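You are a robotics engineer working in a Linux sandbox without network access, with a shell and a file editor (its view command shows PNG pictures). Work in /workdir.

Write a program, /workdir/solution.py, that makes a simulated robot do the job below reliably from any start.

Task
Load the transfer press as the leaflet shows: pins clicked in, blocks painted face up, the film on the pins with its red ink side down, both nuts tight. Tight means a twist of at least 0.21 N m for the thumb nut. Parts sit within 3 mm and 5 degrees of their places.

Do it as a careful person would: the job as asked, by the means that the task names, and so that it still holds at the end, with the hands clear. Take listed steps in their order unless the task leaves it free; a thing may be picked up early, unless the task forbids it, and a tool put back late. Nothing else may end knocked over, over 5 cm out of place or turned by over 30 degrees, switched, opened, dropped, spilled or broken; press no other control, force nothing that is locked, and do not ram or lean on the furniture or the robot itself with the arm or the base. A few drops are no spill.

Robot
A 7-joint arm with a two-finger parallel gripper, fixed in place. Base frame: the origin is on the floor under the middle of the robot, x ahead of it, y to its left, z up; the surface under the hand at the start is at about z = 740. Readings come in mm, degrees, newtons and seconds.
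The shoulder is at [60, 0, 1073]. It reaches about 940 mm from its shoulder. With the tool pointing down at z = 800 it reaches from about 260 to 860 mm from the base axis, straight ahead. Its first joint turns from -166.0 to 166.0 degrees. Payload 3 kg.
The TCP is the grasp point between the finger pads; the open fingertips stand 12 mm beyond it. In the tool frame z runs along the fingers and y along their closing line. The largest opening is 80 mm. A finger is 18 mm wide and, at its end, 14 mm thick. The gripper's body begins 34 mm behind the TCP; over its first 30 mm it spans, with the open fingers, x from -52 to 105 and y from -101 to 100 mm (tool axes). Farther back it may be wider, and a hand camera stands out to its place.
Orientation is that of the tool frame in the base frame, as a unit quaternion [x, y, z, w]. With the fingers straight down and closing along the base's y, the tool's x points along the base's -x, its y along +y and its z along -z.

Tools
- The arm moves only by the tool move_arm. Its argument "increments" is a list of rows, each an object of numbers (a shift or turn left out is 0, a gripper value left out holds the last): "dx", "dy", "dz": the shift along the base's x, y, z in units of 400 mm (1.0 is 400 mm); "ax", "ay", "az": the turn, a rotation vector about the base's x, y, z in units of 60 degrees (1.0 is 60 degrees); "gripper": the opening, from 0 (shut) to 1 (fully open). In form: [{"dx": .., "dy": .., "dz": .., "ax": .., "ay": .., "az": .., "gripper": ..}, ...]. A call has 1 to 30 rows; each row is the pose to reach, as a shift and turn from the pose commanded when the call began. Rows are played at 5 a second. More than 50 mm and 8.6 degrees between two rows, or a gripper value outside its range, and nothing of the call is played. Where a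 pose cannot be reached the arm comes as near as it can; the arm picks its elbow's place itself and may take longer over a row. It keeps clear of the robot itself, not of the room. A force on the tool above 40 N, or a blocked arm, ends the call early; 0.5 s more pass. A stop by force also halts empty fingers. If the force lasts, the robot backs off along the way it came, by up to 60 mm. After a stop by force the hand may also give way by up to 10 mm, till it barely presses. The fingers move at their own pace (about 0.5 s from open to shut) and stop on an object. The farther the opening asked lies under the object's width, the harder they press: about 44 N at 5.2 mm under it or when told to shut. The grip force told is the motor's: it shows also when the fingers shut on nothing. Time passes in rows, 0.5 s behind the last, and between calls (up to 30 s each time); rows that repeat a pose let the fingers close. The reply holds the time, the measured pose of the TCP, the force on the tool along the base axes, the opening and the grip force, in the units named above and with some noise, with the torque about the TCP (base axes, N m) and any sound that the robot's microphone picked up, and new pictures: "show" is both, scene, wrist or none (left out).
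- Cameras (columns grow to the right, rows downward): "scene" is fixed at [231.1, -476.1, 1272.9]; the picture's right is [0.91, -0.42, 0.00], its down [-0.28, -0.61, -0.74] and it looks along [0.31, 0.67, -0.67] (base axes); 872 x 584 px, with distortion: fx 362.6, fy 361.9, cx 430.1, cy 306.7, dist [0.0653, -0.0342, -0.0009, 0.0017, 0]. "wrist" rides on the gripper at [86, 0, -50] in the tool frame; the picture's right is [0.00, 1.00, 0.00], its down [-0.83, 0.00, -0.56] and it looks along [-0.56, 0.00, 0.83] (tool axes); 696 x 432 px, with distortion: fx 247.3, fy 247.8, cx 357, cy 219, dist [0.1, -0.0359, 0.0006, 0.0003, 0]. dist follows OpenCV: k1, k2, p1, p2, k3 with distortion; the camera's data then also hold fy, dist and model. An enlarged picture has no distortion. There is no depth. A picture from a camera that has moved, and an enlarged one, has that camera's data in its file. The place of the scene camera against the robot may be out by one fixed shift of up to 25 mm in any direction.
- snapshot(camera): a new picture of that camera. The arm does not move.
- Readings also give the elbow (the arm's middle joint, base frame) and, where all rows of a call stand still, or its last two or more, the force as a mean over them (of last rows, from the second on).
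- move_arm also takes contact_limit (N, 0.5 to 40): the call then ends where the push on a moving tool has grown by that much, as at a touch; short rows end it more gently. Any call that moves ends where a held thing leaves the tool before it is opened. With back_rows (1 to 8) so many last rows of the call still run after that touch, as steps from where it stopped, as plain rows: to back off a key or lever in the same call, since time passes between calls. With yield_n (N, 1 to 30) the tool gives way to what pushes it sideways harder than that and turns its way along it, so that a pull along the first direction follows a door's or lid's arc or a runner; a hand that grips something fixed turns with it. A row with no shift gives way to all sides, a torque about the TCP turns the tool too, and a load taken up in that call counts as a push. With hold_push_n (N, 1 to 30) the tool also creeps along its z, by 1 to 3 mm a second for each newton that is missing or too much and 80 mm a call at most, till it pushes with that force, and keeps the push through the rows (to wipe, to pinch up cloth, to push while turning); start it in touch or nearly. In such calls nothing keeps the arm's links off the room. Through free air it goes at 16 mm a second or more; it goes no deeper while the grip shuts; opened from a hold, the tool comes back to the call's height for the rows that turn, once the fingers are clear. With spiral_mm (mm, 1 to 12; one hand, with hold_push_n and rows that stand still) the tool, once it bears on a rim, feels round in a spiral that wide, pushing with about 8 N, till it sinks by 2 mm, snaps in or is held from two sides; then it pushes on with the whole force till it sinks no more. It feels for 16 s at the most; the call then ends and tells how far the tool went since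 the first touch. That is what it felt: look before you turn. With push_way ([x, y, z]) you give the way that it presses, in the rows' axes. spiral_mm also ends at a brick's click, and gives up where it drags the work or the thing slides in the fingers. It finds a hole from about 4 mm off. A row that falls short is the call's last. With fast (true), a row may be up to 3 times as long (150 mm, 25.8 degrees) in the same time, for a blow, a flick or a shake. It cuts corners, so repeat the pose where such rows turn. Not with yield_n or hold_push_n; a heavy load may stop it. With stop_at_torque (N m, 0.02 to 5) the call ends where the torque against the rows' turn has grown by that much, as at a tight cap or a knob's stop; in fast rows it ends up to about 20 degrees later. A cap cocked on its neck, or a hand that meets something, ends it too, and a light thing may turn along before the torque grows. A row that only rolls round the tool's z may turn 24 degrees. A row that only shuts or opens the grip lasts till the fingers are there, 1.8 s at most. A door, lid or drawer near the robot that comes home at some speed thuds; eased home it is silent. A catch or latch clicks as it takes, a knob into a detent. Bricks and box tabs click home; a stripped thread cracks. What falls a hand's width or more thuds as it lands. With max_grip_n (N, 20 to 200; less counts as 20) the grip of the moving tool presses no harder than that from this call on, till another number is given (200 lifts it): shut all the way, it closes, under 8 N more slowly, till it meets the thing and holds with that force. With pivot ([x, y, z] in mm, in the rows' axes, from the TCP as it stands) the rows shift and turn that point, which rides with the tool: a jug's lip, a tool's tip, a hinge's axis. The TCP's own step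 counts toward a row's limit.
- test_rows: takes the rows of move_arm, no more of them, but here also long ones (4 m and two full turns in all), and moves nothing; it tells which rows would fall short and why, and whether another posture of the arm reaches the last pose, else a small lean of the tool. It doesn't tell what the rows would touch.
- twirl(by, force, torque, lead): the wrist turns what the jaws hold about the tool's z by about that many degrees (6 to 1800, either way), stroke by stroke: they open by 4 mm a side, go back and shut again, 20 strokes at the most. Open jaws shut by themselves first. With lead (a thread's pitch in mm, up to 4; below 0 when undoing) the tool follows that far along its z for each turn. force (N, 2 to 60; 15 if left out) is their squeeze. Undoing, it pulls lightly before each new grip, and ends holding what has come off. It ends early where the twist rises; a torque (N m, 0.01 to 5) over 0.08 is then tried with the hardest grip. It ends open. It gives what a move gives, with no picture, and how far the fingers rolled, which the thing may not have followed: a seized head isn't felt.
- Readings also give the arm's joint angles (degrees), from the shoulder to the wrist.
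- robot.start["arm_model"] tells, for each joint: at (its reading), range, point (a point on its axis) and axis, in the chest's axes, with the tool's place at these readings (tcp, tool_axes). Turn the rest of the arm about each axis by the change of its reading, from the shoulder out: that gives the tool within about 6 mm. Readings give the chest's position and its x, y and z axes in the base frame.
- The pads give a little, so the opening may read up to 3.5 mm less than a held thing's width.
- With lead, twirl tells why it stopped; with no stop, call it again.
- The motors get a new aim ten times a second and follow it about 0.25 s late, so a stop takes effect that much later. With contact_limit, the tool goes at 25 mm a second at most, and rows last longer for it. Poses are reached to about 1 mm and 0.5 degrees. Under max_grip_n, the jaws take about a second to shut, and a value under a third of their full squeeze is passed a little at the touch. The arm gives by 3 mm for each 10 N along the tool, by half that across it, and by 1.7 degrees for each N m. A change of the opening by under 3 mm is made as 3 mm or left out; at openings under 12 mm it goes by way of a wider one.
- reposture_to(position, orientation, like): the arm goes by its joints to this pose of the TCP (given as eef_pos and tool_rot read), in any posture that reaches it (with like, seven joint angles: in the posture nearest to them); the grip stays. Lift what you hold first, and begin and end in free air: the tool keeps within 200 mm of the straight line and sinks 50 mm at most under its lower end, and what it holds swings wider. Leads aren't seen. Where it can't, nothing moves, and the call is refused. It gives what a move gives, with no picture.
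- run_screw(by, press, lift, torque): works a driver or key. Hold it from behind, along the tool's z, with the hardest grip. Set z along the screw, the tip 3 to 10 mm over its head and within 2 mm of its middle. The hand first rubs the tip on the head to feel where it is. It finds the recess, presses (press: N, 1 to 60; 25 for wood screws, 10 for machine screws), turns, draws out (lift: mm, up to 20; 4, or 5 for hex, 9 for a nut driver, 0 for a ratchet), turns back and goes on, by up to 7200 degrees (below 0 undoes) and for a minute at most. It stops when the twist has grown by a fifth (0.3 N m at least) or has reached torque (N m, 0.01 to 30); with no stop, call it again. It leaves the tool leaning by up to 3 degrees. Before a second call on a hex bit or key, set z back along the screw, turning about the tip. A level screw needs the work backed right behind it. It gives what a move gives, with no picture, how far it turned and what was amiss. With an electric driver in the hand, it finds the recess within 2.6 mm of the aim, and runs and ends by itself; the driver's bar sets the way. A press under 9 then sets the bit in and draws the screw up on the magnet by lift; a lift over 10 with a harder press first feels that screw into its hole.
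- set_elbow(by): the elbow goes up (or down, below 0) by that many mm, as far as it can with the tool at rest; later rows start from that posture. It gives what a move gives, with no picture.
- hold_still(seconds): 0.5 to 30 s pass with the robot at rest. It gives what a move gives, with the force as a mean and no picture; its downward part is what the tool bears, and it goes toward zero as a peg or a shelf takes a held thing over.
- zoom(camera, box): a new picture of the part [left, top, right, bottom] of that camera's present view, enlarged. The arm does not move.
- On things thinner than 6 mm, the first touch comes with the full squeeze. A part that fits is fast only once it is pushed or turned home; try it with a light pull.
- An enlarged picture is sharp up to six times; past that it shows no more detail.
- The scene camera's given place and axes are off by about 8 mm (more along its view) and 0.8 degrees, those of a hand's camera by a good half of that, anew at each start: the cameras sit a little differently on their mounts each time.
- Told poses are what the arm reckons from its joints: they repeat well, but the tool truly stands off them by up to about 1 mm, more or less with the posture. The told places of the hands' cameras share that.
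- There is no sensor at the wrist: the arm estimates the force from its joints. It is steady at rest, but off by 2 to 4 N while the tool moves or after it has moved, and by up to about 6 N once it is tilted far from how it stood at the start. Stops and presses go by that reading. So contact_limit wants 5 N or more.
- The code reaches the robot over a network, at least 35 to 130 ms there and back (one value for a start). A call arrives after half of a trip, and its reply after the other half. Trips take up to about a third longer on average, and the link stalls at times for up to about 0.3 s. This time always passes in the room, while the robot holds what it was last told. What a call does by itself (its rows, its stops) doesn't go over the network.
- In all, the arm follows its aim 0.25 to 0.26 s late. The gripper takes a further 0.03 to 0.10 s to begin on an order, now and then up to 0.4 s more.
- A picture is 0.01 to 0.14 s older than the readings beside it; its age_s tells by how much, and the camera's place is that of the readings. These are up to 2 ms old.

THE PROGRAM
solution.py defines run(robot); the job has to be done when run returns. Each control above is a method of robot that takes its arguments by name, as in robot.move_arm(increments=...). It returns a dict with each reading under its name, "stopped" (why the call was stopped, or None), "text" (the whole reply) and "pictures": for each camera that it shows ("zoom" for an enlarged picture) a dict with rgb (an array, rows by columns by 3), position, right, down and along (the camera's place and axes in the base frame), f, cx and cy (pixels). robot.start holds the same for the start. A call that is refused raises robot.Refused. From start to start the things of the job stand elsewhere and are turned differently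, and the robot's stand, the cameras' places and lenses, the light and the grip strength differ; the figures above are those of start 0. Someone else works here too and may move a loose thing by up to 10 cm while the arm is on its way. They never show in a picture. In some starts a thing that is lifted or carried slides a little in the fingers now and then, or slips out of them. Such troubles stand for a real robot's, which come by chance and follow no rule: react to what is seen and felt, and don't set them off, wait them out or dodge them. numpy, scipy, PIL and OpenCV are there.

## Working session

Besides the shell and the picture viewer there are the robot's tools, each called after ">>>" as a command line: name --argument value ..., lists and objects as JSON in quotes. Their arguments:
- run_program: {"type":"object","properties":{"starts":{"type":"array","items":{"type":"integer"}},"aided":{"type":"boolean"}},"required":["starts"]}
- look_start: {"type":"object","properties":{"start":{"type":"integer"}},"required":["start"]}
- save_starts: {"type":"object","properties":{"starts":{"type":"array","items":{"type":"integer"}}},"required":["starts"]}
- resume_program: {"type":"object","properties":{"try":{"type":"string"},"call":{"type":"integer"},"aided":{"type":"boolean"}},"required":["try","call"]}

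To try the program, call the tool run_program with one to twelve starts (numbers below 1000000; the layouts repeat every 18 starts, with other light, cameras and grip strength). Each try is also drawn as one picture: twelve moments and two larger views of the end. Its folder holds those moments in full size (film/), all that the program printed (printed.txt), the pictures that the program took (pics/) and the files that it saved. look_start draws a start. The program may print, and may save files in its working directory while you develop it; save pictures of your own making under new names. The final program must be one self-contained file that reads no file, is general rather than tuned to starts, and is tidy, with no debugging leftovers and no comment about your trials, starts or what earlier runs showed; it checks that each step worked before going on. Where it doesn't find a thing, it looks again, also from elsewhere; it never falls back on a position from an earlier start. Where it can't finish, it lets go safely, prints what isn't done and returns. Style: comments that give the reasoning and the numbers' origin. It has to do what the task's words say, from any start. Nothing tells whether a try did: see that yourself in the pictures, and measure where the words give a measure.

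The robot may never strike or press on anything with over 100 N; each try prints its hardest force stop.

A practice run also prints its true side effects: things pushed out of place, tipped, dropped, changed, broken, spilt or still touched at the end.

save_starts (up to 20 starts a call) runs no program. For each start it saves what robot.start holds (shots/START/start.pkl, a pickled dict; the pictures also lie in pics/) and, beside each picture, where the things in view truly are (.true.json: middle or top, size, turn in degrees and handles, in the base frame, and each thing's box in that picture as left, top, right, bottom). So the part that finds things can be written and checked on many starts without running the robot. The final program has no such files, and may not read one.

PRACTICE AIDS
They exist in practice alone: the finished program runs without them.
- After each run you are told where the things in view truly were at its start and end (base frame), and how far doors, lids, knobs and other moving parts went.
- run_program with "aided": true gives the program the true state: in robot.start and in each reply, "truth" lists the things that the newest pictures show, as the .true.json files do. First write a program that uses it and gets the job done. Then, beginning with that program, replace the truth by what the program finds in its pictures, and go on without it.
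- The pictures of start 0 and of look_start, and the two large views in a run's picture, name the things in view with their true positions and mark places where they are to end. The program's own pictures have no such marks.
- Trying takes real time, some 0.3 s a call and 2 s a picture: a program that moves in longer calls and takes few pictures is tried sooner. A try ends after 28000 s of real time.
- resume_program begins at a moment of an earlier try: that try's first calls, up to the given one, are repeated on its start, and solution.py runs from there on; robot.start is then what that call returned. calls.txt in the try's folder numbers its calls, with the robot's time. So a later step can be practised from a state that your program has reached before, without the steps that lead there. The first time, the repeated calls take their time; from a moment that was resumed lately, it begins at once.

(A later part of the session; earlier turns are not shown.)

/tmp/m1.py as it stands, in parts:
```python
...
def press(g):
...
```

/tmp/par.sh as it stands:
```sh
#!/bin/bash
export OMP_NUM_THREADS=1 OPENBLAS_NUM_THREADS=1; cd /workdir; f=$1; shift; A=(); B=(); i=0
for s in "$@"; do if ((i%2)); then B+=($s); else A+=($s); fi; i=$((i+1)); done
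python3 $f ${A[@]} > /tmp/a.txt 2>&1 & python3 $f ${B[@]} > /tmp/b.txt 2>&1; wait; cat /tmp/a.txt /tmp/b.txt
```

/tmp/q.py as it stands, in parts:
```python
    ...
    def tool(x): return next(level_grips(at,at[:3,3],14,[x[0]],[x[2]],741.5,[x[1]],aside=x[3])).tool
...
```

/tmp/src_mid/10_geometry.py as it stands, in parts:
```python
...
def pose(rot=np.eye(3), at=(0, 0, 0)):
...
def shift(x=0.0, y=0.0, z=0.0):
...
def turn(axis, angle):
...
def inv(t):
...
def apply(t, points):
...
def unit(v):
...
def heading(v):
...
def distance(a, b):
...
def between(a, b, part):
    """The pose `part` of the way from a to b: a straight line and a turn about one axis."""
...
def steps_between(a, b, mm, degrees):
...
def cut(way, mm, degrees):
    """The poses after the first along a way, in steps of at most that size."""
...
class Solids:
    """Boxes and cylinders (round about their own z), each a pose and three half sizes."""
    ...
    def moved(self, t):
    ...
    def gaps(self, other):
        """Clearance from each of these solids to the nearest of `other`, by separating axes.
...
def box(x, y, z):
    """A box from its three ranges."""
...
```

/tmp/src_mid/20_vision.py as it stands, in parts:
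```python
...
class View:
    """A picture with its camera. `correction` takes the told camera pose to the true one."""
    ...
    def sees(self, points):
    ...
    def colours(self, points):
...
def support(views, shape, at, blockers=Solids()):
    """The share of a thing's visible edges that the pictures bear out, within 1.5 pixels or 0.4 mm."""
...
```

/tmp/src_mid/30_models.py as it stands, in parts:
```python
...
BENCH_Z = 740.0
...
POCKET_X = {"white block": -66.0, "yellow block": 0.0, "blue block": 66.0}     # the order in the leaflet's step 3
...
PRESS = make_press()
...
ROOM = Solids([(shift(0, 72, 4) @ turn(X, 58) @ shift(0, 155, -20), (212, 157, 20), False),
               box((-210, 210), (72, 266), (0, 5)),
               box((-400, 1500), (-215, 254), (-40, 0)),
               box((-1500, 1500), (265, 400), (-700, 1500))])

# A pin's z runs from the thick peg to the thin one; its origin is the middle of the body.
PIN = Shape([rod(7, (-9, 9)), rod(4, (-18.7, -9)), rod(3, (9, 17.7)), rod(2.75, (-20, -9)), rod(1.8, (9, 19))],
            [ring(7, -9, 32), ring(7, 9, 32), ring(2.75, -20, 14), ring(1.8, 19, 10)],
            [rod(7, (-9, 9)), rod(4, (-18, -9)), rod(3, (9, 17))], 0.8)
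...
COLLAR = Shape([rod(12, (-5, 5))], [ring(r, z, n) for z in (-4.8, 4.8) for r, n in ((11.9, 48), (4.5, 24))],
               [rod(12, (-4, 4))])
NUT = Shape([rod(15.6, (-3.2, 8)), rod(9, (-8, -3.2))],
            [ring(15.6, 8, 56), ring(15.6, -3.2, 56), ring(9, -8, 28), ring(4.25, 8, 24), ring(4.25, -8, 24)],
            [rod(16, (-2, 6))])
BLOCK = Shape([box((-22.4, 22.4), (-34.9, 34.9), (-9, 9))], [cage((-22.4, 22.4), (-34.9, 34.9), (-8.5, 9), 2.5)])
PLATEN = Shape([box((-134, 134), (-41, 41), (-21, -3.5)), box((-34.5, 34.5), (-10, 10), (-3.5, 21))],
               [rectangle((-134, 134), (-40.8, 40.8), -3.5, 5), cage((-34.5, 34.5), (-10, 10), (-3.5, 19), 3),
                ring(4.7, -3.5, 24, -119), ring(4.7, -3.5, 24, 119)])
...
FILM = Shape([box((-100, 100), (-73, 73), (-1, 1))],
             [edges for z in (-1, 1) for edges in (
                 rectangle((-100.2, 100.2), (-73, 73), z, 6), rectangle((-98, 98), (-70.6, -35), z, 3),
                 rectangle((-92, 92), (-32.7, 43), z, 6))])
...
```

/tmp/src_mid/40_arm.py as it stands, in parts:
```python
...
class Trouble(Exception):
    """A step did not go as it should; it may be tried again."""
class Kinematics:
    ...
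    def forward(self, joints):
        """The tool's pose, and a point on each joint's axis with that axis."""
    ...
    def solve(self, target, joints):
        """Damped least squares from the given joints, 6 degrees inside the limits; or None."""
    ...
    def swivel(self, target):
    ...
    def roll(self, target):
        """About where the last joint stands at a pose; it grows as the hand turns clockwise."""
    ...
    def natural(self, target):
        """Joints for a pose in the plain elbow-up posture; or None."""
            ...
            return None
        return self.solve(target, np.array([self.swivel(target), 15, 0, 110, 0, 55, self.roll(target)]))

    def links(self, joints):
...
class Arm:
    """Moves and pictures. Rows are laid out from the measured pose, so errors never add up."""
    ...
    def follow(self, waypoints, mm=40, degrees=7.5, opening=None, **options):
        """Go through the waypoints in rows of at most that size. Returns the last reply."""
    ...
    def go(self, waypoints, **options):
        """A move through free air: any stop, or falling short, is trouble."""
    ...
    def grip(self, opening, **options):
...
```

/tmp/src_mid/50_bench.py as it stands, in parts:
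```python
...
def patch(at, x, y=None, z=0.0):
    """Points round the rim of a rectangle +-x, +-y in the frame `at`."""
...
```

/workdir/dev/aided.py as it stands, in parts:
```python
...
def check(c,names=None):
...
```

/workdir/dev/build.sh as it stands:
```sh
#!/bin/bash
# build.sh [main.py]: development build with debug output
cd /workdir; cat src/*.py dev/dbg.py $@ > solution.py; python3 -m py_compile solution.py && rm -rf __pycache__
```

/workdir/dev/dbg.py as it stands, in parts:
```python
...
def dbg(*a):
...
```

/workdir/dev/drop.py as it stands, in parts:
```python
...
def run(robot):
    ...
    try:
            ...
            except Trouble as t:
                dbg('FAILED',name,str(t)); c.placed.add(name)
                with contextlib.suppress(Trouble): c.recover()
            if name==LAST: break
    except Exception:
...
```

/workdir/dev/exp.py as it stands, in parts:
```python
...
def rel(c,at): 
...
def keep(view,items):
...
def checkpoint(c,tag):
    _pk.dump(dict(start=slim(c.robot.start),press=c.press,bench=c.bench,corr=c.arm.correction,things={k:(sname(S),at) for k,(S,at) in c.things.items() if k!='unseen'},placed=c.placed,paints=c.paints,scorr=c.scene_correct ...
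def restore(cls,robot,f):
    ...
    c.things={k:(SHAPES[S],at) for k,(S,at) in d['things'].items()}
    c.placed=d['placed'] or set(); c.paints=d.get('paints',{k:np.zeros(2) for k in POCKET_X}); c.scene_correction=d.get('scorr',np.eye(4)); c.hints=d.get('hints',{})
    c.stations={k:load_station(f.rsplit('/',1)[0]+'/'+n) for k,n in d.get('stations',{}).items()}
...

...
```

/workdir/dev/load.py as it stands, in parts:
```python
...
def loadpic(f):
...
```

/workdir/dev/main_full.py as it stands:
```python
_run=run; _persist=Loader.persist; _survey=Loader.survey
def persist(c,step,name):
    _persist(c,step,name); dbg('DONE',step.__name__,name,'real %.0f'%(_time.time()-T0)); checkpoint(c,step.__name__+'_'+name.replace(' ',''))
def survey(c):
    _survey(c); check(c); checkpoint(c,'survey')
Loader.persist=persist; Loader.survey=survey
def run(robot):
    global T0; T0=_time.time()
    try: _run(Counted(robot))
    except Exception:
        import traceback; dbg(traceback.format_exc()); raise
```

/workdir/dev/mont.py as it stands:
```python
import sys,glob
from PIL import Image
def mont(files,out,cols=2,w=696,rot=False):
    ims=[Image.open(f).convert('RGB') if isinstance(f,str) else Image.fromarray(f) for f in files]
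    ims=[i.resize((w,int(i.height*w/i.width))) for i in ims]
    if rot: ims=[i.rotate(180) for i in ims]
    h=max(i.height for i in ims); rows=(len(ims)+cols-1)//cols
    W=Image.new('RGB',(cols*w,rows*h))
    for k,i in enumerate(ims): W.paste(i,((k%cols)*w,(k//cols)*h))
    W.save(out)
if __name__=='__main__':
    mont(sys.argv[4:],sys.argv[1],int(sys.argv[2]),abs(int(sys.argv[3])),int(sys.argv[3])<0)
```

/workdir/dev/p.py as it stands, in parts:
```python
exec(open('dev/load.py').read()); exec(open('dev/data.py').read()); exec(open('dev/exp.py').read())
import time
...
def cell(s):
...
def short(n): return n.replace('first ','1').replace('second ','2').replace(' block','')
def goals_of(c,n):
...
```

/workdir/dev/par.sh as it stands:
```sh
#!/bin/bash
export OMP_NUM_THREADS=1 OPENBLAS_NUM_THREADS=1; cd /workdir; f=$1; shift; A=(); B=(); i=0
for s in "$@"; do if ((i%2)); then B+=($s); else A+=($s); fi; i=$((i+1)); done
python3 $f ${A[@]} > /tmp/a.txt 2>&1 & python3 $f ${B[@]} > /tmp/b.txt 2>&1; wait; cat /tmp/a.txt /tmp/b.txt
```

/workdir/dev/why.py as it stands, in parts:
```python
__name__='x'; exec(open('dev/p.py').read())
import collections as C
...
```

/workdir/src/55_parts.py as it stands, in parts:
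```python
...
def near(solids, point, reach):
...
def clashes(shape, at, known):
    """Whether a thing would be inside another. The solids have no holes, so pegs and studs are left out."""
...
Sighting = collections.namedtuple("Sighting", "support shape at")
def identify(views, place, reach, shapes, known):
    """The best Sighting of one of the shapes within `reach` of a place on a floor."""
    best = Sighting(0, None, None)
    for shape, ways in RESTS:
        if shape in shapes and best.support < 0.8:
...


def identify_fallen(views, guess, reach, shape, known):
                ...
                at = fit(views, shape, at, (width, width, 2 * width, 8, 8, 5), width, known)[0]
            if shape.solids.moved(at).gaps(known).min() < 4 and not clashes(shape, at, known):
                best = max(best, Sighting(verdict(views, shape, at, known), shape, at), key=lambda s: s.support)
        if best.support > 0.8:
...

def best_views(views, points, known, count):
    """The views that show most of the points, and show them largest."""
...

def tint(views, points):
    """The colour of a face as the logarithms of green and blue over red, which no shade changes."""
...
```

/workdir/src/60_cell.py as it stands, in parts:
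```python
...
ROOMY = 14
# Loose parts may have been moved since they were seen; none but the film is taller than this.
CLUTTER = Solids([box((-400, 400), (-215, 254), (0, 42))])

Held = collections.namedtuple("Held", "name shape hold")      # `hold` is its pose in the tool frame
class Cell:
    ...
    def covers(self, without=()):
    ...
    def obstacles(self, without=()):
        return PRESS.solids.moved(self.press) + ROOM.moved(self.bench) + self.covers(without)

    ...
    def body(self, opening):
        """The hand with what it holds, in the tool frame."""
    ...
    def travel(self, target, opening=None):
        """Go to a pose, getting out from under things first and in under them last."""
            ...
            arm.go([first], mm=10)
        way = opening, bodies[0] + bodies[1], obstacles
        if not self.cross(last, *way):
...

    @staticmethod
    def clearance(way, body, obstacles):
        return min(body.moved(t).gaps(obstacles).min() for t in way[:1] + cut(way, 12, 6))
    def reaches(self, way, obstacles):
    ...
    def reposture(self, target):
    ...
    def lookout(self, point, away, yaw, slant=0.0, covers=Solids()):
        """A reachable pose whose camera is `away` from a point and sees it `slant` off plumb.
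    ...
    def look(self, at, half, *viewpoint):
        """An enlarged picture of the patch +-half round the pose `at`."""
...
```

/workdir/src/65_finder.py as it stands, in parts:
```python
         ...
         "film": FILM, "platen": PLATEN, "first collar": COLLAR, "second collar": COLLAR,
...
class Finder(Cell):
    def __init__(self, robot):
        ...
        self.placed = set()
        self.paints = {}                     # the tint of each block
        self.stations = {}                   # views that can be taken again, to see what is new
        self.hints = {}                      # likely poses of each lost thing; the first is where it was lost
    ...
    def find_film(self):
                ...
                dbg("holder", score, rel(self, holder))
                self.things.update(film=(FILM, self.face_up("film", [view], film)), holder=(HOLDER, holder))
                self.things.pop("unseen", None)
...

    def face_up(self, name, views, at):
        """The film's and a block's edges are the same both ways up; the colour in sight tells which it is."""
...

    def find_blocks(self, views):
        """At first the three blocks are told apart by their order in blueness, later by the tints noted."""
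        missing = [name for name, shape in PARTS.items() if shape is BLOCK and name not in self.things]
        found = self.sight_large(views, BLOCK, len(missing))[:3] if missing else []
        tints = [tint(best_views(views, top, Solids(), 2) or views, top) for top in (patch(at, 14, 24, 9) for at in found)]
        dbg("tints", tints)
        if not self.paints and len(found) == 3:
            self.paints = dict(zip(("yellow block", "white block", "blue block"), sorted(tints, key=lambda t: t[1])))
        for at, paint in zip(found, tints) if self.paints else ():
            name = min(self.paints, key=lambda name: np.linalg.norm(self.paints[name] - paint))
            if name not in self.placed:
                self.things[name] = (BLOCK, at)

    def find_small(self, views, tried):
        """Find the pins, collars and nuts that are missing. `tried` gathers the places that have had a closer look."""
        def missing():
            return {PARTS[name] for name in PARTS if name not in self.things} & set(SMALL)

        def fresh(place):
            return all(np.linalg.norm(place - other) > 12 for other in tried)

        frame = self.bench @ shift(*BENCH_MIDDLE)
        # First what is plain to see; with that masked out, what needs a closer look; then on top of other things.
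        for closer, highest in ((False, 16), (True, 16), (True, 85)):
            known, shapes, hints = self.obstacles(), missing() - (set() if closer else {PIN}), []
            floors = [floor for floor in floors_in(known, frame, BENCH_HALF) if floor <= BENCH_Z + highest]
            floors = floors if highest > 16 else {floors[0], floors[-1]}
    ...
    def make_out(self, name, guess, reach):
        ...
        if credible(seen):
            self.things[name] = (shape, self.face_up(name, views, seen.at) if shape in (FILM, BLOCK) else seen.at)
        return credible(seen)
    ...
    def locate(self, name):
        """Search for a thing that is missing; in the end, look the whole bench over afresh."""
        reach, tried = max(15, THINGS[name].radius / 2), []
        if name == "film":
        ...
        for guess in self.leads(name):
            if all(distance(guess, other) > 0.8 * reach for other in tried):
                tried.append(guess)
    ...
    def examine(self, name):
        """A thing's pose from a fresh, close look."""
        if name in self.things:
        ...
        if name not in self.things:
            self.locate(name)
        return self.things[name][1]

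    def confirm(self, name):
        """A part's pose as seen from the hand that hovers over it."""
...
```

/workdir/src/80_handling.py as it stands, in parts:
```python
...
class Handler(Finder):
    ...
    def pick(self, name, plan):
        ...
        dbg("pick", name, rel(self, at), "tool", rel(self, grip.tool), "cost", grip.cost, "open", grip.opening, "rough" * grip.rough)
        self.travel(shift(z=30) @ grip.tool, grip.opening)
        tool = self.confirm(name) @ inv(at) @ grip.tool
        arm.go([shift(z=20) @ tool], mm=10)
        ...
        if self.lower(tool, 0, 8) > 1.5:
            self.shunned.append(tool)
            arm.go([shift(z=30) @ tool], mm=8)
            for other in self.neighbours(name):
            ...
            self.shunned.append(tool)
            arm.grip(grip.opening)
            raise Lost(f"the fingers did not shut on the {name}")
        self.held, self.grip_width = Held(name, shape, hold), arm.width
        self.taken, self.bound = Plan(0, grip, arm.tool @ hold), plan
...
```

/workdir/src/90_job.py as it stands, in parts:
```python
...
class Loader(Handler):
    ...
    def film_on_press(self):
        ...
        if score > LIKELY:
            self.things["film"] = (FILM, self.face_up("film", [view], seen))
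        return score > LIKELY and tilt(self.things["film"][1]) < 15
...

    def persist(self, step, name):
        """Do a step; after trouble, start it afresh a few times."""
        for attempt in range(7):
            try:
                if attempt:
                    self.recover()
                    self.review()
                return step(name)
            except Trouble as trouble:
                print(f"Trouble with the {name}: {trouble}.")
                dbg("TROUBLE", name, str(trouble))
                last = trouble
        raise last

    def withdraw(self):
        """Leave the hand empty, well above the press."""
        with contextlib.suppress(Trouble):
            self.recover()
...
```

View /tmp/m.png

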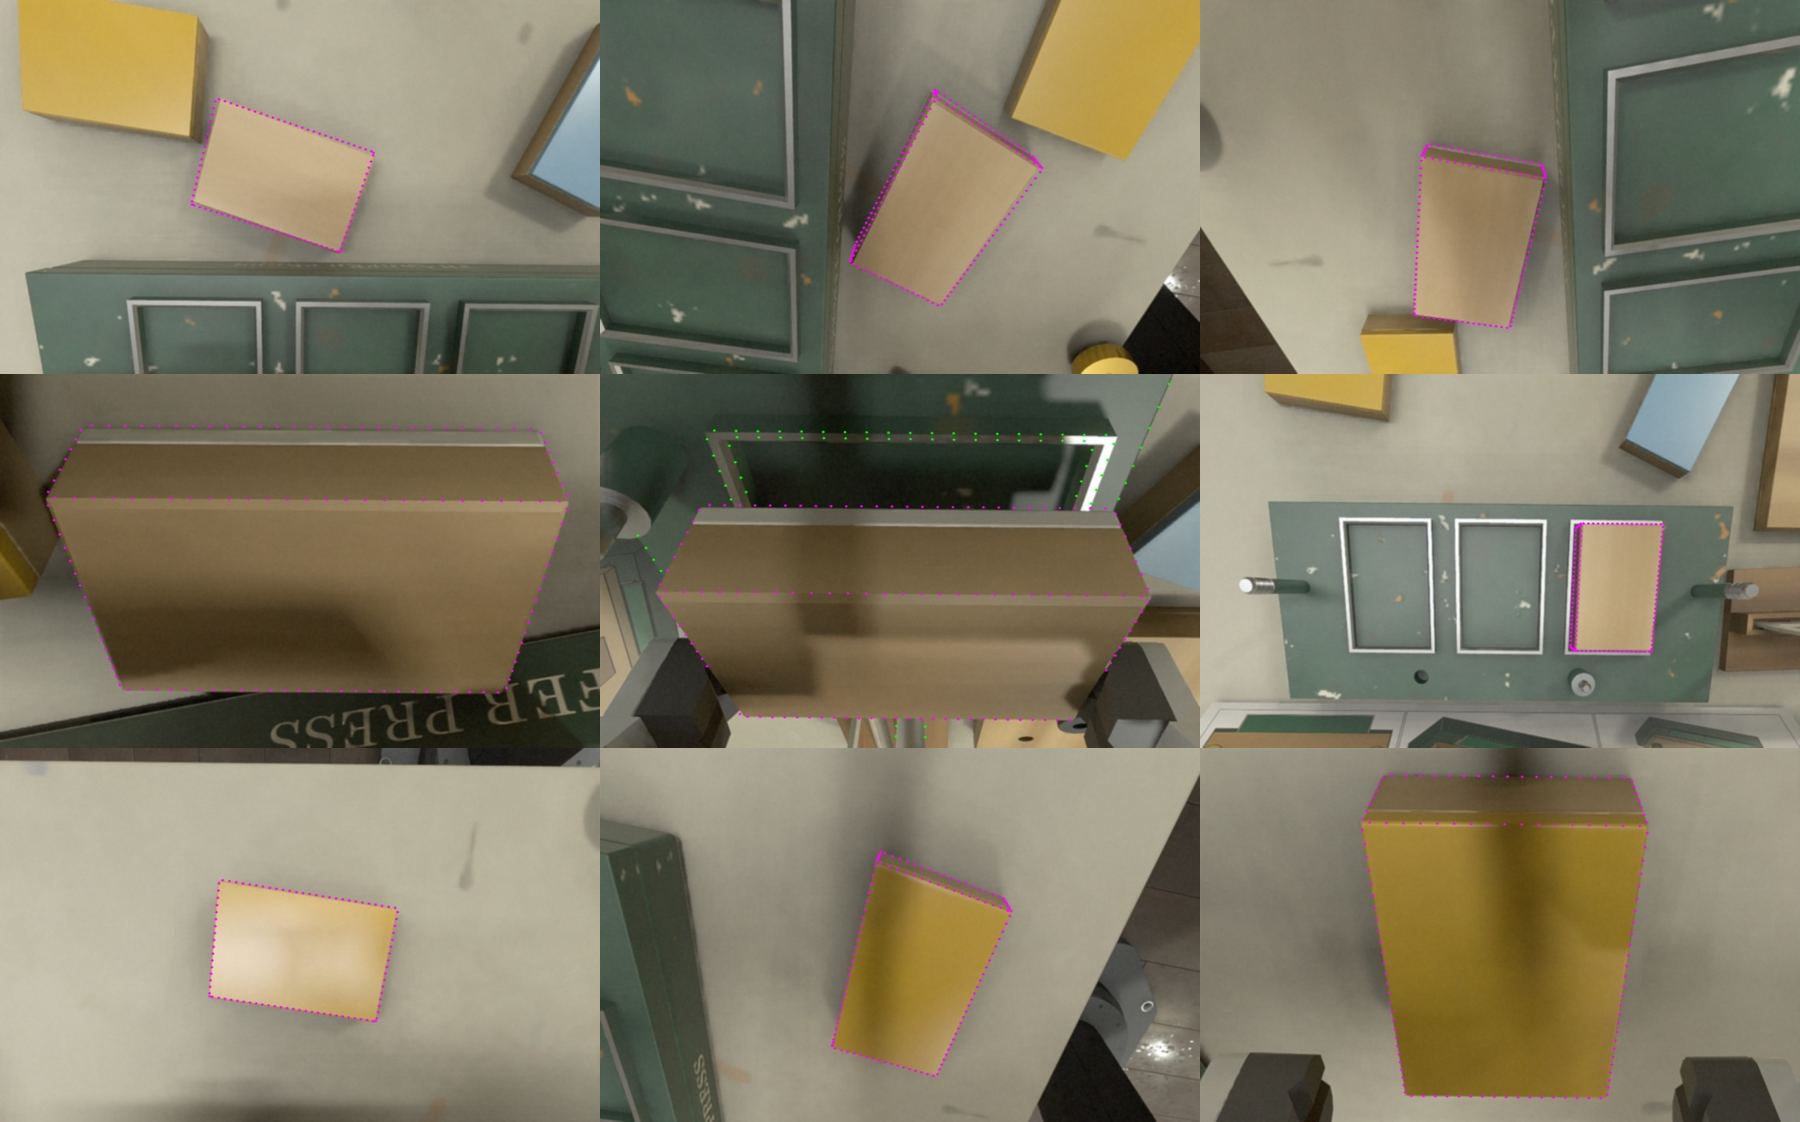

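```bash
cd /workdir; grep -h -c HUB runs/029*/dbg.txt | tr '\n' ' '; grep -h HUB runs/034*/dbg.txt | cut -c1-200 | head -8; grep -h '^elbow' runs/034_start4/dbg.txt | cut -c1-100 | head -20; grep -c '^elbow' runs/029*/dbg.txt | cut -d: -f2 | tr '\n' ' '
python3 - <<'E'
import re
p='/workdir/src/30_models.py'; s=open(p).read()
s=s.replace("""               box((-400, 1500), (-215, 254), (-40, 0)),
               box((-1500, 1500), (265, 400), (-700, 1500))])
""","""               box((-400, 1500), (-215, 254), (-40, 0))])
WALL = Solids([box((-1500, 1500), (265, 400), (-700, 1500))])
""")
open(p,'w').write(s)
p='/workdir/src/60_cell.py'; s=open(p).read()
s=s.replace("""# Loose parts may have been moved since they were seen; none but the film is taller than this.
CLUTTER = Solids([box((-400, 400), (-215, 254), (0, 42))])
""","""# Loose parts may have been moved since they were seen; with that room over this, the hand clears them.
CLUTTER = Solids([box((-400, 400), (-215, 254), (0, 11))])
""")
s=s.replace("PRESS.solids.moved(self.press) + ROOM.moved(self.bench) + self.covers(without)","PRESS.solids.moved(self.press) + (ROOM + WALL).moved(self.bench) + self.covers(without)")
a=s.index("        way = opening, bodies[0] + bodies[1], obstacles"); b=s.index("    @staticmethod\n    def clearance")
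s=s[:a]+'''        body = bodies[0] + bodies[1]
        # Close to the wall or to the robot itself the hand has no room to turn.
        detours = [], [self.hub(last)], [self.hub(arm.tool), self.hub(last)]
        if not any(self.cross([*stops, last], lift, body, opening) for stops in detours for lift in (0, 100)):
            dbg("HUB", rel(self, arm.tool), arm.joints, rel(self, target))
            arm.follow([shift(z=max(0, BENCH_Z + 260 - arm.tool[2, 3])) @ arm.tool], mm=20, opening=opening)
            self.reposture(shift(z=BENCH_Z + 300 - last[2, 3]) @ self.hub(last))
            if not any(self.cross([last], lift, body, opening) for lift in (0, 100, 200)):
                raise Trouble("there is no free way to a pose")
        if distance(last, target) > 1:
            arm.go([target], mm=10)

    def hub(self, tool):
        """A pose drawn in or out till the wrist is at an easy distance from the shoulder's axis."""
        out = (apply(tool, (0, 0, -210)) - self.arm.kinematics.points[0]) * (1, 1, 0)
        return shift(*unit(out) * np.clip(np.linalg.norm(out), 380, 480) - out) @ tool

    def route(self, stops, lift, body):
        """The way through the stops, no higher over what stands between than is safe, so that
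        nothing has far to fall; or None. It runs at least `lift` above its lower end."""
        kinematics, pace = self.arm.kinematics, 20 if self.held else 35
        way, joints = [self.arm.tool.copy()], self.arm.joints
        for start, stop in zip(way + stops, stops):
            goal = kinematics.natural(stop)
            if goal is None:
                return None
            # The hand turns as it would if all joints ran evenly, which is the way that they allow.
            count = max(steps_between(start, stop, pace, 7), int(np.abs(goal - joints).max() / 8))
            way += [pose(kinematics.forward(joints + p * (goal - joints))[0][:3, :3], between(start, stop, p)[:3, 3])
                    for p in np.arange(1, count) / count] + [stop.copy()]
            joints = goal
        terrain = PRESS.solids.moved(self.press) + (ROOM + CLUTTER).moved(self.bench) + self.covers()
        low = min(way[0][2, 3], way[-1][2, 3]) + lift
        for t in way:
            t[2, 3] = low if self.held else max(low, t[2, 3])
            while (lack := ROOMY - body.moved(t).gaps(terrain).min()) > 0:
                t[2, 3] += max(lack, 5)
        # Each height is kept for a step before and behind, and reached by a slope.
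        heights = np.array([t[2, 3] for t in way])
        for i, t in enumerate(way):
            t[2, 3] = (heights - 1.5 * pace * np.maximum(np.abs(np.arange(len(way)) - i) - 1, 0)).max()
        return way

    def cross(self, stops, lift, body, opening):
        """Up, along the route and down. Returns whether it is clear and within the arm's reach."""
        arm, obstacles, way = self.arm, self.obstacles(), self.route(stops, lift, body)
        if way is None:
            return False
        # Only the wall can be closer than ROOMY. The hand may stay as close to it as it is at either end.
        room = self.clearance(way, body, obstacles)
        if (room < min(7, *(self.clearance([t], body, obstacles) - 0.7 for t in (way[0], way[-1])))
                or not self.reaches(way + stops[-1:], obstacles)):
            return False
        dbg("cross", len(stops), lift, room, len(way), round(max(t[2, 3] for t in way) - BENCH_Z)) if self.held or len(stops) > 1 or lift or room < 10 else 0
        if distance(arm.tool, way[0]) > 1:
            arm.go(way[:1], mm=20)
        arm.go(way[1:], opening=opening, **({} if room > 10 else dict(mm=12, degrees=3)))
        if distance(stops[-1], way[-1]) > 1:
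            arm.go(stops[-1:], mm=20)
        return True

'''+s[b:]
open(p,'w').write(s)
E
grep -n ROOM src/*.py dev/*.py | cut -c1-140
```

```text
0 0 0 0 0 0 0 0 0 0 0 0 HUB [-281.64  169.35  132.4  -129.99    0.22    0.26   -0.94] [ 53.8  30.2  -3.4 111.3 -28.   27.1  69.7] [-301.99  154.48   53.02  134.94    0.1    -0.1    -0.99]
HUB [-282.49  169.64  132.7  -129.75    0.22    0.27   -0.94] [ 57.4  30.3  -7.1 111.5 -24.8  26.4  67.6] [-302.2   154.26   53.08  134.94    0.1    -0.1    -0.99]
HUB [-281.08  168.5   132.5  -129.99    0.22    0.26   -0.94] [ 55.7  30.1  -5.4 111.7 -26.1  26.5  68.5] [-302.26  154.52   53.12  134.94    0.1    -0.1    -0.99]
HUB [-282.21  169.35  132.9  -130.01    0.21    0.27   -0.94] [ 57.2  30.2  -6.8 111.6 -24.8  26.2  67.7] [-302.23  154.65   53.08  134.94    0.1    -0.1    -0.99]
HUB [-282.07  170.06  132.7  -129.92    0.22    0.26   -0.94] [ 56.9  30.4  -6.5 111.2 -25.4  27.   68.2] [-302.16  154.47   53.    134.94    0.1    -0.1    -0.99]
HUB [-281.43  168.72  132.6  -129.82    0.22    0.26   -0.94] [ 56.7  30.2  -6.4 111.6 -25.6  26.6  68.2] [-302.61  154.81   52.94  134.94    0.1    -0.1    -0.99]
HUB [-282.56  169.28  132.3  -130.13    0.23    0.26   -0.94] [ 58.1  30.4  -7.7 111.3 -25.   26.8  68.3] [-302.21  154.56   53.01  134.94    0.1    -0.1    -0.99]
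HUB [ -1.26  48.93 231.6  -89.57   0.    -0.34  -0.94] [ 160.7  -34.4 -127.    98.   -31.2   82.9   -2.2] [ 74.58 103.41 342.91 -90.    -0.    -0.34  -0.94]
elbow [  43.3   28.8    9.1   96.7  -24.8   40.8 -127.1]
elbow [   1.    34.    22.3  102.1   -7.    28.2 -201.6]
elbow [  28.5   31.7   23.4  130.1   -6.8   24.3 -107.4]
elbow [ -1.7  44.1   8.4 103.4 121.4  39.3  26.4]
elbow [  37.    61.8   15.8   56.7  -13.2   67.5 -154.1]
elbow [  38.    62.    14.2   56.   -11.4   67.9 -155. ]
elbow [  38.4   61.7   13.1   56.4  -10.1   67.5 -155.2]
elbow [  27.6   66.3   34.6   55.4  -31.2   71.  -148. ]
elbow [  38.2   61.9   13.6   56.   -10.8   67.9 -155. ]
elbow [  -3.3   47.4   23.1   74.5  -14.6   64.5 -124.7]
elbow [   1.2   46.4   16.4   74.3   -8.9   64.3 -128. ]
elbow [   1.8   46.4   15.6   73.9   -8.2   64.7 -128.4]
elbow [ 27.7  24.3 -12.2 121.5   0.5  33.1  71. ]
elbow [ 11.4  40.   16.5  99.4 -14.9  42.9 -99.5]
elbow [  -3.3   21.5   26.4  127.7   -8.8   35.9 -116.1]
elbow [ -12.3   45.1   28.3  104.2  -16.7   15.8 -204.4]
elbow [  -1.9   41.3   21.5   77.6    6.1   70.5 -109.3]
elbow [   7.9   32.7   14.9  102.1    1.2   28.  -206.6]
elbow [  23.4  -12.    25.2  151.6  -14.1   23.1 -133.8]
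elbow [ 27.1  52.8 -23.9  60.6   3.9  49.8  38.6]
0 0 0 0 0 0 0 0 0 0 0 0 src/30_models.py:37:ROOM = Solids([(shift(0, 72, 4) @ turn(X, 58) @ shift(0, 155, -20), (212, 157, 20), False),
src/60_cell.py:13:ROOMY = 14
src/60_cell.py:33:        return PRESS.solids.moved(self.press) + (ROOM + WALL).moved(self.bench) + self.covers(without)
src/60_cell.py:105:        terrain = PRESS.solids.moved(self.press) + (ROOM + CLUTTER).moved(self.bench) + self.covers()
src/60_cell.py:109:            while (lack := ROOMY - body.moved(t).gaps(terrain).min()) > 0:
src/60_cell.py:122:        # Only the wall can be closer than ROOMY. The hand may stay as close to it as it is at either end.
dev/cache.py:5:    L=layout(s); P=L['press']; T=L['T']; V=[View(loadpic(f),L['corr']) for f in L['files'][:10]]; th={}; known=(PRESS.solids+
dev/d.py:11:    known=(PRESS.solids+ROOM).moved(P); out=[]
dev/top.py:8:    foot(im,T,(PRESS.solids+ROOM).moved(c.press),(0,150,0))
dev/why.py:29:    foot(im,T,(PRESS.solids+ROOM).moved(c.press),(0,150,0))
```

```bash
cd /workdir; cat > dev/t.py <<'E'
_n=__name__; __name__='x'; exec(open('dev/p.py').read())
LOG=[]
def dbg(*a):
    if a[0]=='cross': LOG.append(a[1:])
    if a[0]=='HUB': LOG.append('HUB')
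def go(s,way,**o):
    for t in cut([s.tool,*way],20,8):
        j=s.kinematics.solve(t,s.joints)
        if j is None: raise Trouble('ik')
        s.joints=j
    s.tool=way[-1].copy()
    if o.get('opening') is not None: s.width=o['opening']
Arm.go=go; Arm.follow=go
def rp(s,t): s.arm.tool=t; s.arm.joints=s.arm.kinematics.natural(t); assert s.arm.joints is not None
Cell.reposture=rp
def tr(c,t,op,tag,out):
    LOG.clear(); c.robot.set_elbow=None
    if abs(c.arm.joints[2])>25: c.arm.joints=c.arm.kinematics.natural(c.arm.tool)
    c.arm.joints[2]=np.clip(c.arm.joints[2],-25,25)
    try: c.travel(t,op)
    except Trouble as e: out.append(tag+'!'+str(e)[:20]); c.arm.tool=t; c.arm.joints=c.arm.kinematics.natural(t); return
    for l in LOG:
        if l=='HUB': out.append(tag+':REPOSTURE')
        elif l[0]>1 or l[1] or l[2]<10: out.append(tag+':%d/%d/r%d'%l[:3])
        elif c.held: out.append('%d'%l[4])
for s in map(int,sys.argv[1:]):
    c=cell(s); out=[]; t0=time.time(); A=c.arm
    for x,y,*h,yaw in ZONES:
        for off in (0,60): tr(c,c.lookout(apply(c.bench,(x,y,8)),310,c.facing+yaw+off),80,'zone',out)
    for n in PARTS:
        G=goals_of(c,n); out.append(' '+short(n))
        for k in range(5):
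            S,at=c.things[n]
            if S is not FILM: tr(c,c.lookout(at[:3,3],150,c.facing,0,near(c.obstacles(without=[n]),at[:3,3],200)),80,'look',out)
            m,p,final=c.next_move(n,G)
            tw=n.replace('first','second')
            if not p and k==0 and tw!=n: c.things[n],c.things[tw]=c.things[tw],c.things[n]; continue
            if not p:
                T=c.drag_plan(n)
                if T: tr(c,shift(z=25)@T[0],80,'drag',out); go(A,[T[0],T[1],shift(z=25)@T[1]]); c.things[n]=(PARTS[n],T[1]@inv(T[0])@c.things[n][1]); continue
                out.append('STUCK'); c.things[n]=(PARTS[n],G[0][1]); break
            tr(c,shift(z=30)@p.grip.tool,p.grip.opening,'hover',out)
            A.tool=(shift(*-30*c.things[m][1][:3,1]) if m=='film' else shift(z=15))@p.grip.tool; A.joints=A.kinematics.solve(A.tool,A.joints); A.width=p.grip.width
            c.held=Held(m,PARTS[m],p.grip.hold); del c.things[m]
            h={PIN:24,BLOCK:20,FILM:25,PLATEN:46.5,COLLAR:29,NUT:12}[PARTS[m]] if final else 12
            tr(c,shift(z=h)@p.goal@inv(p.grip.hold),None,'carry',out)
            c.held=None; A.width+=7.5; c.things[m]=(PARTS[m],p.goal if m!='film' else c.press@shift(0,-16,59)); A.tool=shift(z=30)@p.goal@inv(p.grip.hold); A.joints=A.kinematics.solve(A.tool,A.joints)
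            if final: break
        c.placed.add(n); tr(c,c.lookout(apply(c.press,(0,-15,58)),250,c.facing),80,'review',out)
    print(s,' '.join(out),'t%.0f'%(time.time()-t0),flush=True)
E
timeout 570 dev/par.sh dev/t.py 4 12 0 1 2 3 5 6 8 9 10 11 13 14 15 16 17
```

```text
4  1pin 126 125  2pin 142 130  white 97  yellow 87  blue 128  film 200  platen 180  1collar 130  2collar 135  1nut 130  2nut 131 t40
0  1pin 121 128 126  2pin 128 130  white 97  yellow 137  blue 137  film 199  platen 150  1collar 130  2collar 136  1nut 130  2nut 131 t61
2  1pin 128 147  2pin 128 130  white 98  yellow 86  blue 112  film 203  platen 264  1collar 52 131  2collar 134  1nut 130  2nut 169 t65
5  1pin 124 146  2pin look:1/0/r8 128 129  white 98  yellow 87  blue 128  film 205  platen 185  1collar 130  2collar 134  1nut 136  2nut 147 t40
8  1pin 114 78 124  2pin 128 129  white 97  yellow 87  blue 104  film 201  platen 235  1collar 129  2collar 135  1nut 130  2nut 130 t49
10  1pin 145  2pin 126 129  white 97  yellow 101  blue 98  film 200  platen 150  1collar 130  2collar 183  1nut 128  2nut 132 t34
13  1pin 51 80 87 141  2pin 128 130  white 97  yellow 87  blue 128  film 199  platen 156  1collar 132  2collar 130  1nut 173  2nut 134 t68
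15  1pin 126 125  2pin 119 126  white 97  yellow 141  blue 98  film 201  platen 150  1collar 130  2collar 134  1nut 130  2nut 130 t39
17  1pin hover:1/0/r8 223 128 126  2pin 82 75 125  white 99  yellow 87  blue 99  film 206  platen 284  1collar 132  2collar 135  1nut 130  2nut 167 t68
12  1pin 169 145  2pin drag:1/0/r4 139 129  white 97  yellow 87  blue 56 136  film 209  platen 162  1collar 129  2collar 134  1nut 132  2nut 139 t127
1  1pin 157  2pin 141 130  white 97  yellow 87  blue 98  film 201  platen 223  1collar 130  2collar 135  1nut 132  2nut 130 t29
3  1pin 62 75 124  2pin 89 73 127  white 100  yellow 87  blue 69 136  film 200  platen 174  1collar 131  2collar 134  1nut 130  2nut 131 t62
6  1pin 189 123 124  2pin 151  white 97  yellow 87  blue 128  film 201  platen 153  1collar 130  2collar 135  1nut 130  2nut 44 131 t64
9  1pin 57 56 138 153  2pin 127 149  white 101  yellow 93  blue 128  film 190  platen 150  1collar 67 133  2collar 130  1nut 137  2nut 130 t104
Traceback (most recent call last):
  File "/workdir/dev/t.py", line 43, in <module>
    A.tool=(shift(*-30*c.things[m][1][:3,1]) if m=='film' else shift(z=15))@p.grip.tool; A.joints=A.kinematics.solve(A.tool,A.joints); A.width=p.grip.width
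                                                                                                  ~~~~~~~~~~~~~~~~~~^^^^^^^^^^^^^^^^^
  File "/workdir/src/40_arm.py", line 36, in solve
    joints = np.clip(joints, low, high)
TypeError: '>=' not supported between instances of 'NoneType' and 'float'
```

```bash
cd /workdir; sed -i 's/A.joints=A.kinematics.solve(A.tool,A.joints)/A.joints=sv(A,out)/g' dev/t.py; sed -i 's/^for s in map(int,sys.argv\[1:\]):/def sv(A,out):\n    j=A.kinematics.solve(A.tool,A.joints)\n    if j is None: out.append("IK%s"%A.joints.round()); j=A.kinematics.natural(A.tool)\n    return j\nfor s in map(int,sys.argv[1:]):/' dev/t.py; timeout 570 dev/par.sh dev/t.py 11 14 7 16 | cut -c1-400
```

```text
Traceback (most recent call last):
  File "/workdir/dev/t.py", line 47, in <module>
    A.tool=(shift(*-30*c.things[m][1][:3,1]) if m=='film' else shift(z=15))@p.grip.tool; A.joints=sv(A,out); A.width=p.grip.width
                                                                                                  ~~^^^^^^^
  File "/workdir/dev/t.py", line 27, in sv
    j=A.kinematics.solve(A.tool,A.joints)
  File "/workdir/src/40_arm.py", line 36, in solve
    joints = np.clip(joints, low, high)
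TypeError: '>=' not supported between instances of 'NoneType' and 'float'
14  1pin 126 125  2pin 126 129  white 97  yellow 87  blue 98  film 198  platen 165  1collar 133  2collar 134  1nut 130  2nut 148 t38
16  1pin 123 147  2pin 51 119 126  white 97  yellow 86  blue 98  film 190  platen 193  1collar 130  2collar 134  1nut 130  2nut 140 t45
```

```bash
cd /workdir; sed -i 's/c.arm.tool=t; c.arm.joints=c.arm.kinematics.natural(t); return/print(out[-4:],rel(c,t),t[:3,3],c.arm.kinematics.roll(t),[c.arm.kinematics.natural(shift(z=z)@t) for z in (-30,-15,0,15)]); c.arm.tool=t; c.arm.joints=c.arm.kinematics.natural(t); return/' dev/t.py;  sed -i 's/^LOG=\[\]/LOG=[]\ndef rel(c,at):\n    r=inv(c.press)@at; return np.r_[r[:3,3],heading(r[:3,0]),r[:3,2]]/' dev/t.py; timeout 570 dev/par.sh dev/t.py 11 7 | grep -v '^ ' | cut -c1-600
```

```text
[' platen', '150', ' 1collar', 'hover!a pose is out of rea'] [-92.29 -93.84  46.92  90.09  -0.     0.71  -0.71] [436.51 185.83 786.92] -208.3890428270721 [array([ -77.32,   84.28,   54.71,  146.9 , -157.82,   31.73, -123.31]), None, None, None]
Traceback (most recent call last):
TypeError: '>=' not supported between instances of 'NoneType' and 'float'
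7  1pin 120 146  2pin STUCK  white 98  yellow 87  blue 128  film 202  platen 185  1collar 134  2collar 134  1nut 133  2nut 134 t41
```

```bash
cd /workdir; python3 - <<'E'
p='/workdir/src/40_arm.py'; s=open(p).read()
s=s.replace("""        return self.solve(target, np.array([self.swivel(target), 15, 0, 110, 0, 55, self.roll(target)]))
""","""        joints = self.solve(target, np.array([self.swivel(target), 15, 0, 110, 0, 55, self.roll(target)]))
        return None if joints is None or abs(joints[0] - self.swivel(target)) > 45 else joints
""")
open(p,'w').write(s)
E
ls runs/029_start54/pics | head -5; ls runs/029_start54/pics | wc -l; ls runs/029_start54/*.pkl | head -3
cat > /tmp/y.py <<'E'
exec(open('dev/load.py').read())
for d in sorted(glob.glob('runs/029*'))+['runs/034_start12','runs/034_start4']:
    try: S=pickle.load(open(d+'/state_survey.pkl','rb'))
    except: continue
    out={}
    for f in sorted(glob.glob(d+'/pics/*zoom*.png'))[:32]:
        p=loadpic(f)
        if p['position'][2]>1200: continue
        v=View(p,S['corr'])
        for n in ('white block','yellow block','blue block'):
            if n not in S['things']: continue
            at=S['things'][n][1]; pts=apply(at,[(x,y,9) for x in range(-18,19,6) for y in range(-30,31,6)])
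            if v.sees(pts).all() and support([v],BLOCK,at)>.45:
                c=v.colours(pts)+5; b=np.log(c[:,2]/c[:,0]); out.setdefault(n,[]).append(np.quantile(b,.2) if n[0]=='y' else np.median(b))
                for ax,h in ((0,22.4),(1,34.9)):
                    for sg in (1,-1):
                        if unit(apply(inv(at),v.eye))[ax]*sg>.4:
                            q=np.zeros((5,3)); q[:,ax]=sg*h; q[:,1-ax]=np.linspace(-15,15,5); c=v.colours(apply(at,q))+5
                            if len(c): out.setdefault('side',[]).append(np.median(np.log(c[:,2]/c[:,0])))
    print(d[5:],*[k[0]+str(np.round(sorted(v),2) if k[0]=='y' else np.round([min(v),max(v)],2)) for k,v in sorted(out.items())])
E
python3 /tmp/y.py
```

```text
000_scene.json
000_scene.png
000_wrist.json
000_wrist.png
004_zoom.json
242
runs/029_start54/state_load_blueblock.pkl
runs/029_start54/state_load_film.pkl
runs/029_start54/state_load_firstcollar.pkl
029_start54 b[0.23 0.27] s[-0.86 -0.75] w[-0.3  -0.16] y[-1.46 -1.45 -1.22]
029_start57 b[0.16 0.33] s[-0.79 -0.74] w[-0.2 -0.1] y[-1.58 -1.17 -0.71]
029_start58 b[0.11 0.34] s[-0.74 -0.64] w[-0.2  0. ] y[-1.36 -1.18 -1.18 -1.11 -0.63 -0.55]
029_start60 b[0.06 0.33] s[-0.78 -0.62] w[-0.16 -0.  ] y[-1.52 -1.27 -0.51]
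029_start62 b[0.15 0.34] s[-0.77 -0.62] w[-0.19 -0.  ] y[-1.5  -1.31 -0.82]
029_start63 b[-0.02  0.26] s[-0.87 -0.61] w[-0.29 -0.17] y[-1.71 -1.56 -1.52 -1.33 -0.98 -0.97]
029_start65 b[0.04 0.32] s[-1.17 -0.65] w[-0.23 -0.09] y[-1.59 -1.18 -1.14]
029_start67 b[0.04 0.27] s[-0.82 -0.71] w[-0.26 -0.  ] y[-1.68 -1.49 -1.16 -0.68 -0.62]
029_start68 b[0.27 0.31] s[-0.83 -0.68] w[-0.22 -0.  ] y[-1.53 -1.47 -1.44]
029_start69 b[0.   0.31] s[-0.76 -0.69] w[-0.19 -0.14] y[-1.61 -1.58 -1.25 -0.97]
029_start70 b[-0.03  0.25] s[-0.88 -0.84] w[-0.3  -0.12] y[-1.68 -1.52 -0.83]
029_start71 b[-0.02  0.27] s[-0.87 -0.75] w[-0.22 -0.19] y[-1.55 -1.32 -1.3  -0.51 -0.51]
034_start12 b[0.23 0.38] s[-0.74 -0.58] w[-0.17 -0.06] y[-1.49 -1.44 -1.31 -0.59 -0.57]
034_start4 b[0.02 0.25] s[-0.86 -0.79] w[-0.3  -0.14] y[-1.46 -1.4  -1.37 -1.2  -0.93 -0.9 ]
```

```bash
cd /workdir; cat > /tmp/ed.py <<'E'
def ed(p,*pairs):
    p='/workdir/'+p; s=open(p).read()
    for a,b in zip(pairs[::2],pairs[1::2]):
        if isinstance(a,tuple):
            i=s.index(a[0]); j=s.index(a[1],i) if a[1] else len(s); s=s[:i]+b+s[j:]
        else:
            assert s.count(a)==1,(s.count(a),a); s=s.replace(a,b)
    open(p,'w').write(s)
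E
python3 - <<'E'
exec(open('/tmp/ed.py').read())
ed('src/55_parts.py',
"""    best = Sighting(0, None, None)
    for start in itertools.chain([guess], rough):""","""    best, bearers = Sighting(0, None, None), Solids(solid for solid in known if solid[0][2, 2] > 0.999)
    for start in itertools.chain([guess], rough):""",
"""            if shape.solids.moved(at).gaps(known).min() < 4 and not clashes(shape, at, known):
""","""            # It has to lie on something level; the highest such place is on the studs.
            if (shape.solids.moved(at).gaps(bearers).min() < 4 and at[2, 3] < BENCH_Z + 125
                    and not clashes(shape, at, known)):
""",
("def tint(views",None),'''def tint(view, points):
    """The colour of a face as the logarithms of green and blue over red, which no shade changes."""
    colours = view.colours(points)
    colour = np.median(colours, 0) + 5 if len(colours) else np.ones(3)
    return np.log(colour[1:] / colour[0])


def side_in_sight(view, at):
    """From 1 where the eye is square over a flat thing's top to -1 where it is square under it."""
    return unit(apply(inv(at), view.eye))[2]


def green_up(views, film):
    """The film's edges are the same both ways up, but its tab is green on top and red on the ink side."""
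    view = max(views, key=lambda view: abs(side_in_sight(view, film)))
    green = tint(view, patch(film @ shift(y=-53), 90, 15))[0]
    return film if green * side_in_sight(view, film) > 0 else film @ turn(Y, 180)
''')
ed('src/65_finder.py',
"        self.paints = {}                     # the tint of each block\n","",
'self.face_up("film", [view], film)','green_up([view], film)',
("    def face_up(self","    def find_small("),'''    def find_blocks(self, views):
        """The blocks are told apart by their order in blueness, in the view where glare pales each one least."""
        def blueness(at):
            top = patch(at, 14, 24, 9)
            return max((tint(view, top)[1] for view in best_views(views, top, self.obstacles(), 4)), key=abs, default=0)

        missing = [name for name in ("yellow block", "white block", "blue block") if name not in self.things]
        found = self.sight_large(views, BLOCK, len(missing))[:len(missing)] if missing else []
        dbg("tints", [blueness(at) for at in found])
        if len(found) == len(missing):
            self.things.update((name, (BLOCK, at)) for name, at in zip(missing, sorted(found, key=blueness)))

    def paint_up(self, name):
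        """A block's edges are the same both ways up, so it is looked at from two sides for its paint."""
        at, known, faces = self.things[name][1], self.obstacles(without=[name]), []
        for yaw in heading(at[:3, 2]) + np.array([0, 180]):
            view = self.look(at, (45, 45), 150, yaw, 35, near(known, at[:3, 3], 200))
            sight = side_in_sight(view, at)
            blue = tint(view, patch(at, 14, 24, 9 * np.sign(sight)))[1]
            dbg("face", sight, blue); keep(view, [(BLOCK, at)])
            # Bare wood reads -0.9 to -0.45; white and blue over -0.3, and yellow under -1.2 but in glare.
            faces.append((abs(sight) > 0.25, -1.05 - blue if name == "yellow block" else blue + 0.37, sight))
        _, paint, sight = max(faces)
        self.things[name] = (BLOCK, at if paint * sight > 0 else at @ turn(Y, 180))

''',
"self.face_up(name, views, seen.at) if shape in (FILM, BLOCK) else seen.at","green_up(views, seen.at) if shape is FILM else seen.at",
"reach, tried = max(15, THINGS[name].radius / 2), []","reach, tried = min(THINGS[name].radius, 70), []",
"""            self.locate(name)
        return self.things[name][1]
""","""            self.locate(name)
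        if THINGS[name] is BLOCK and name in self.hints:
            self.paint_up(name)
""",
'''"""A thing's pose from a fresh, close look."""''','''"""Note a thing's pose from a fresh, close look."""''',
"reach, tried = min(THINGS[name].radius, 70), []","reach, tried = np.clip(THINGS[name].radius, 15, 70), []",
"> 0.8 * reach for other in tried","> 0.6 * reach for other in tried")
ed('src/80_handling.py',
"""        self.travel(shift(z=30) @ grip.tool, grip.opening)
        tool = self.confirm""","""        # Until it has worked, this grip counts as one that failed.
        self.shunned.append(grip.tool)
        self.travel(shift(z=30) @ grip.tool, grip.opening)
        tool = self.confirm""",
"""            self.shunned.append(tool)
            arm.go([shift(z=30)""","""            arm.go([shift(z=30)""",
"""            self.shunned.append(tool)
            arm.grip(grip.opening)""","""            arm.grip(grip.opening)""",
"""        self.held, self.grip_width = Held""","""        self.shunned.pop()
        self.held, self.grip_width = Held""")
ed('src/90_job.py',
'self.face_up("film", [view], seen)','green_up([view], seen)',
("    def persist(","    def withdraw("),'''    def persist(self, step, name):
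        """Do a step. After trouble start it afresh, but not over and over where it ends the same way."""
        troubles = []
        while True:
            try:
                if troubles:
                    self.recover()
                    self.review()
                return step(name)
            except Trouble as trouble:
                print(f"Trouble with the {name}: {trouble}.")
                dbg("TROUBLE", name, str(trouble))
                troubles.append(str(trouble))
                if len(troubles) > 12 or troubles.count(str(trouble)) > (6 if isinstance(trouble, Lost) else 2):
                    raise

''')
ed('dev/dbg.py',"paints=c.paints,",""," c.paints=d.get('paints',{k:np.zeros(2) for k in POCKET_X});","")
ed('dev/drop.py',"""dbg('FAILED',name,str(t)); c.placed.add(name)
                with contextlib.suppress(Trouble): c.recover()
""","""dbg('FAILED',name,str(t)); break
""")
ed('dev/main_full.py',"_survey=Loader.survey","_survey=Loader.note_press","Loader.survey=survey","Loader.note_press=survey","_survey(c); check(c); checkpoint(c,'survey')","_survey(c)\n    if not c.placed: check(c); checkpoint(c,'survey')")
E
grep -n "tint(\|paints\|face_up\|self.examine" src/*.py | cut -c1-150; timeout 570 dev/par.sh dev/t.py 11 4 | cut -c1-300
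```

```text
src/55_parts.py:200:def tint(view, points):
src/55_parts.py:215:    green = tint(view, patch(film @ shift(y=-53), 90, 15))[0]
src/65_finder.py:140:            return max((tint(view, top)[1] for view in best_views(views, top, self.obstacles(), 4)), key=abs, default=0)
src/65_finder.py:154:            blue = tint(view, patch(at, 14, 24, 9 * np.sign(sight)))[1]
src/65_finder.py:254:            self.examine("holder")
src/80_handling.py:209:            self.examine(name)
src/80_handling.py:212:                self.examine(moved)
src/80_handling.py:239:                self.examine(other)
11  1pin 128 126  2pin 138 129  white 97  yellow 86  blue 128  film 202  platen 150  1collar 129  2collar STUCK  1nut 130  2nut 130 t166
4  1pin 126 125  2pin 142 130  white 97  yellow 87  blue 128  film 200  platen 180  1collar 130  2collar 135  1nut 130  2nut 131 t39Traceback (most recent call last):
  File "<stdin>", line 100, in <module>
  File "<string>", line 7, in ed
AssertionError: (0, 'paints=c.paints,')
```

```bash
cd /workdir; python3 - <<'E'
exec(open('/tmp/ed.py').read())
ed('dev/exp.py',"paints=c.paints,",""," c.paints=d.get('paints',{k:np.zeros(2) for k in POCKET_X});","")
ed('dev/drop.py',"""dbg('FAILED',name,str(t)); c.placed.add(name)
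                with contextlib.suppress(Trouble): c.recover()
""","""dbg('FAILED',name,str(t)); break
""")
ed('dev/main_full.py',"_survey=Loader.survey","_survey=Loader.note_press","Loader.survey=survey","Loader.note_press=survey","_survey(c); check(c); checkpoint(c,'survey')","_survey(c)\n    if not c.placed: check(c); checkpoint(c,'survey')")
E
dev/build.sh dev/exp.py dev/aided.py dev/main_full.py; rm -rf /tmp/src_035; cp -r src /tmp/src_035; python3 dev/why.py 7:2pin 12:2pin
```

```text
7:2pin [-337.6  112.7    7.   165.     1.    -0.3    0. ] base [410. 787.] press [569. 468.] 45 {'far': 13280, 'hit7': 484, 'hit12': 636, 'hit10': 62, 'hit9': 108, 'hit11': 616}
   ok suits 0 0 {}
12:2pin [-326.9  110.4    7.    45.9    0.7    0.7    0. ] base [417. 497.] press [568. 187.] 45 {'ok': 4312, 'hit12': 2084, 'hit7': 4926, 'hit11': 1580, 'links': 728, 'hit9': 1302, 'hit6': 218, 'hit10': 30, 'ik': 6}
   ok suits 4312 593 {'up': 180, 'hit7': 60, 'hit6': 8, 'hit11': 3, 'hit10': 49, 'hit9': 12, 'far': 48}
```

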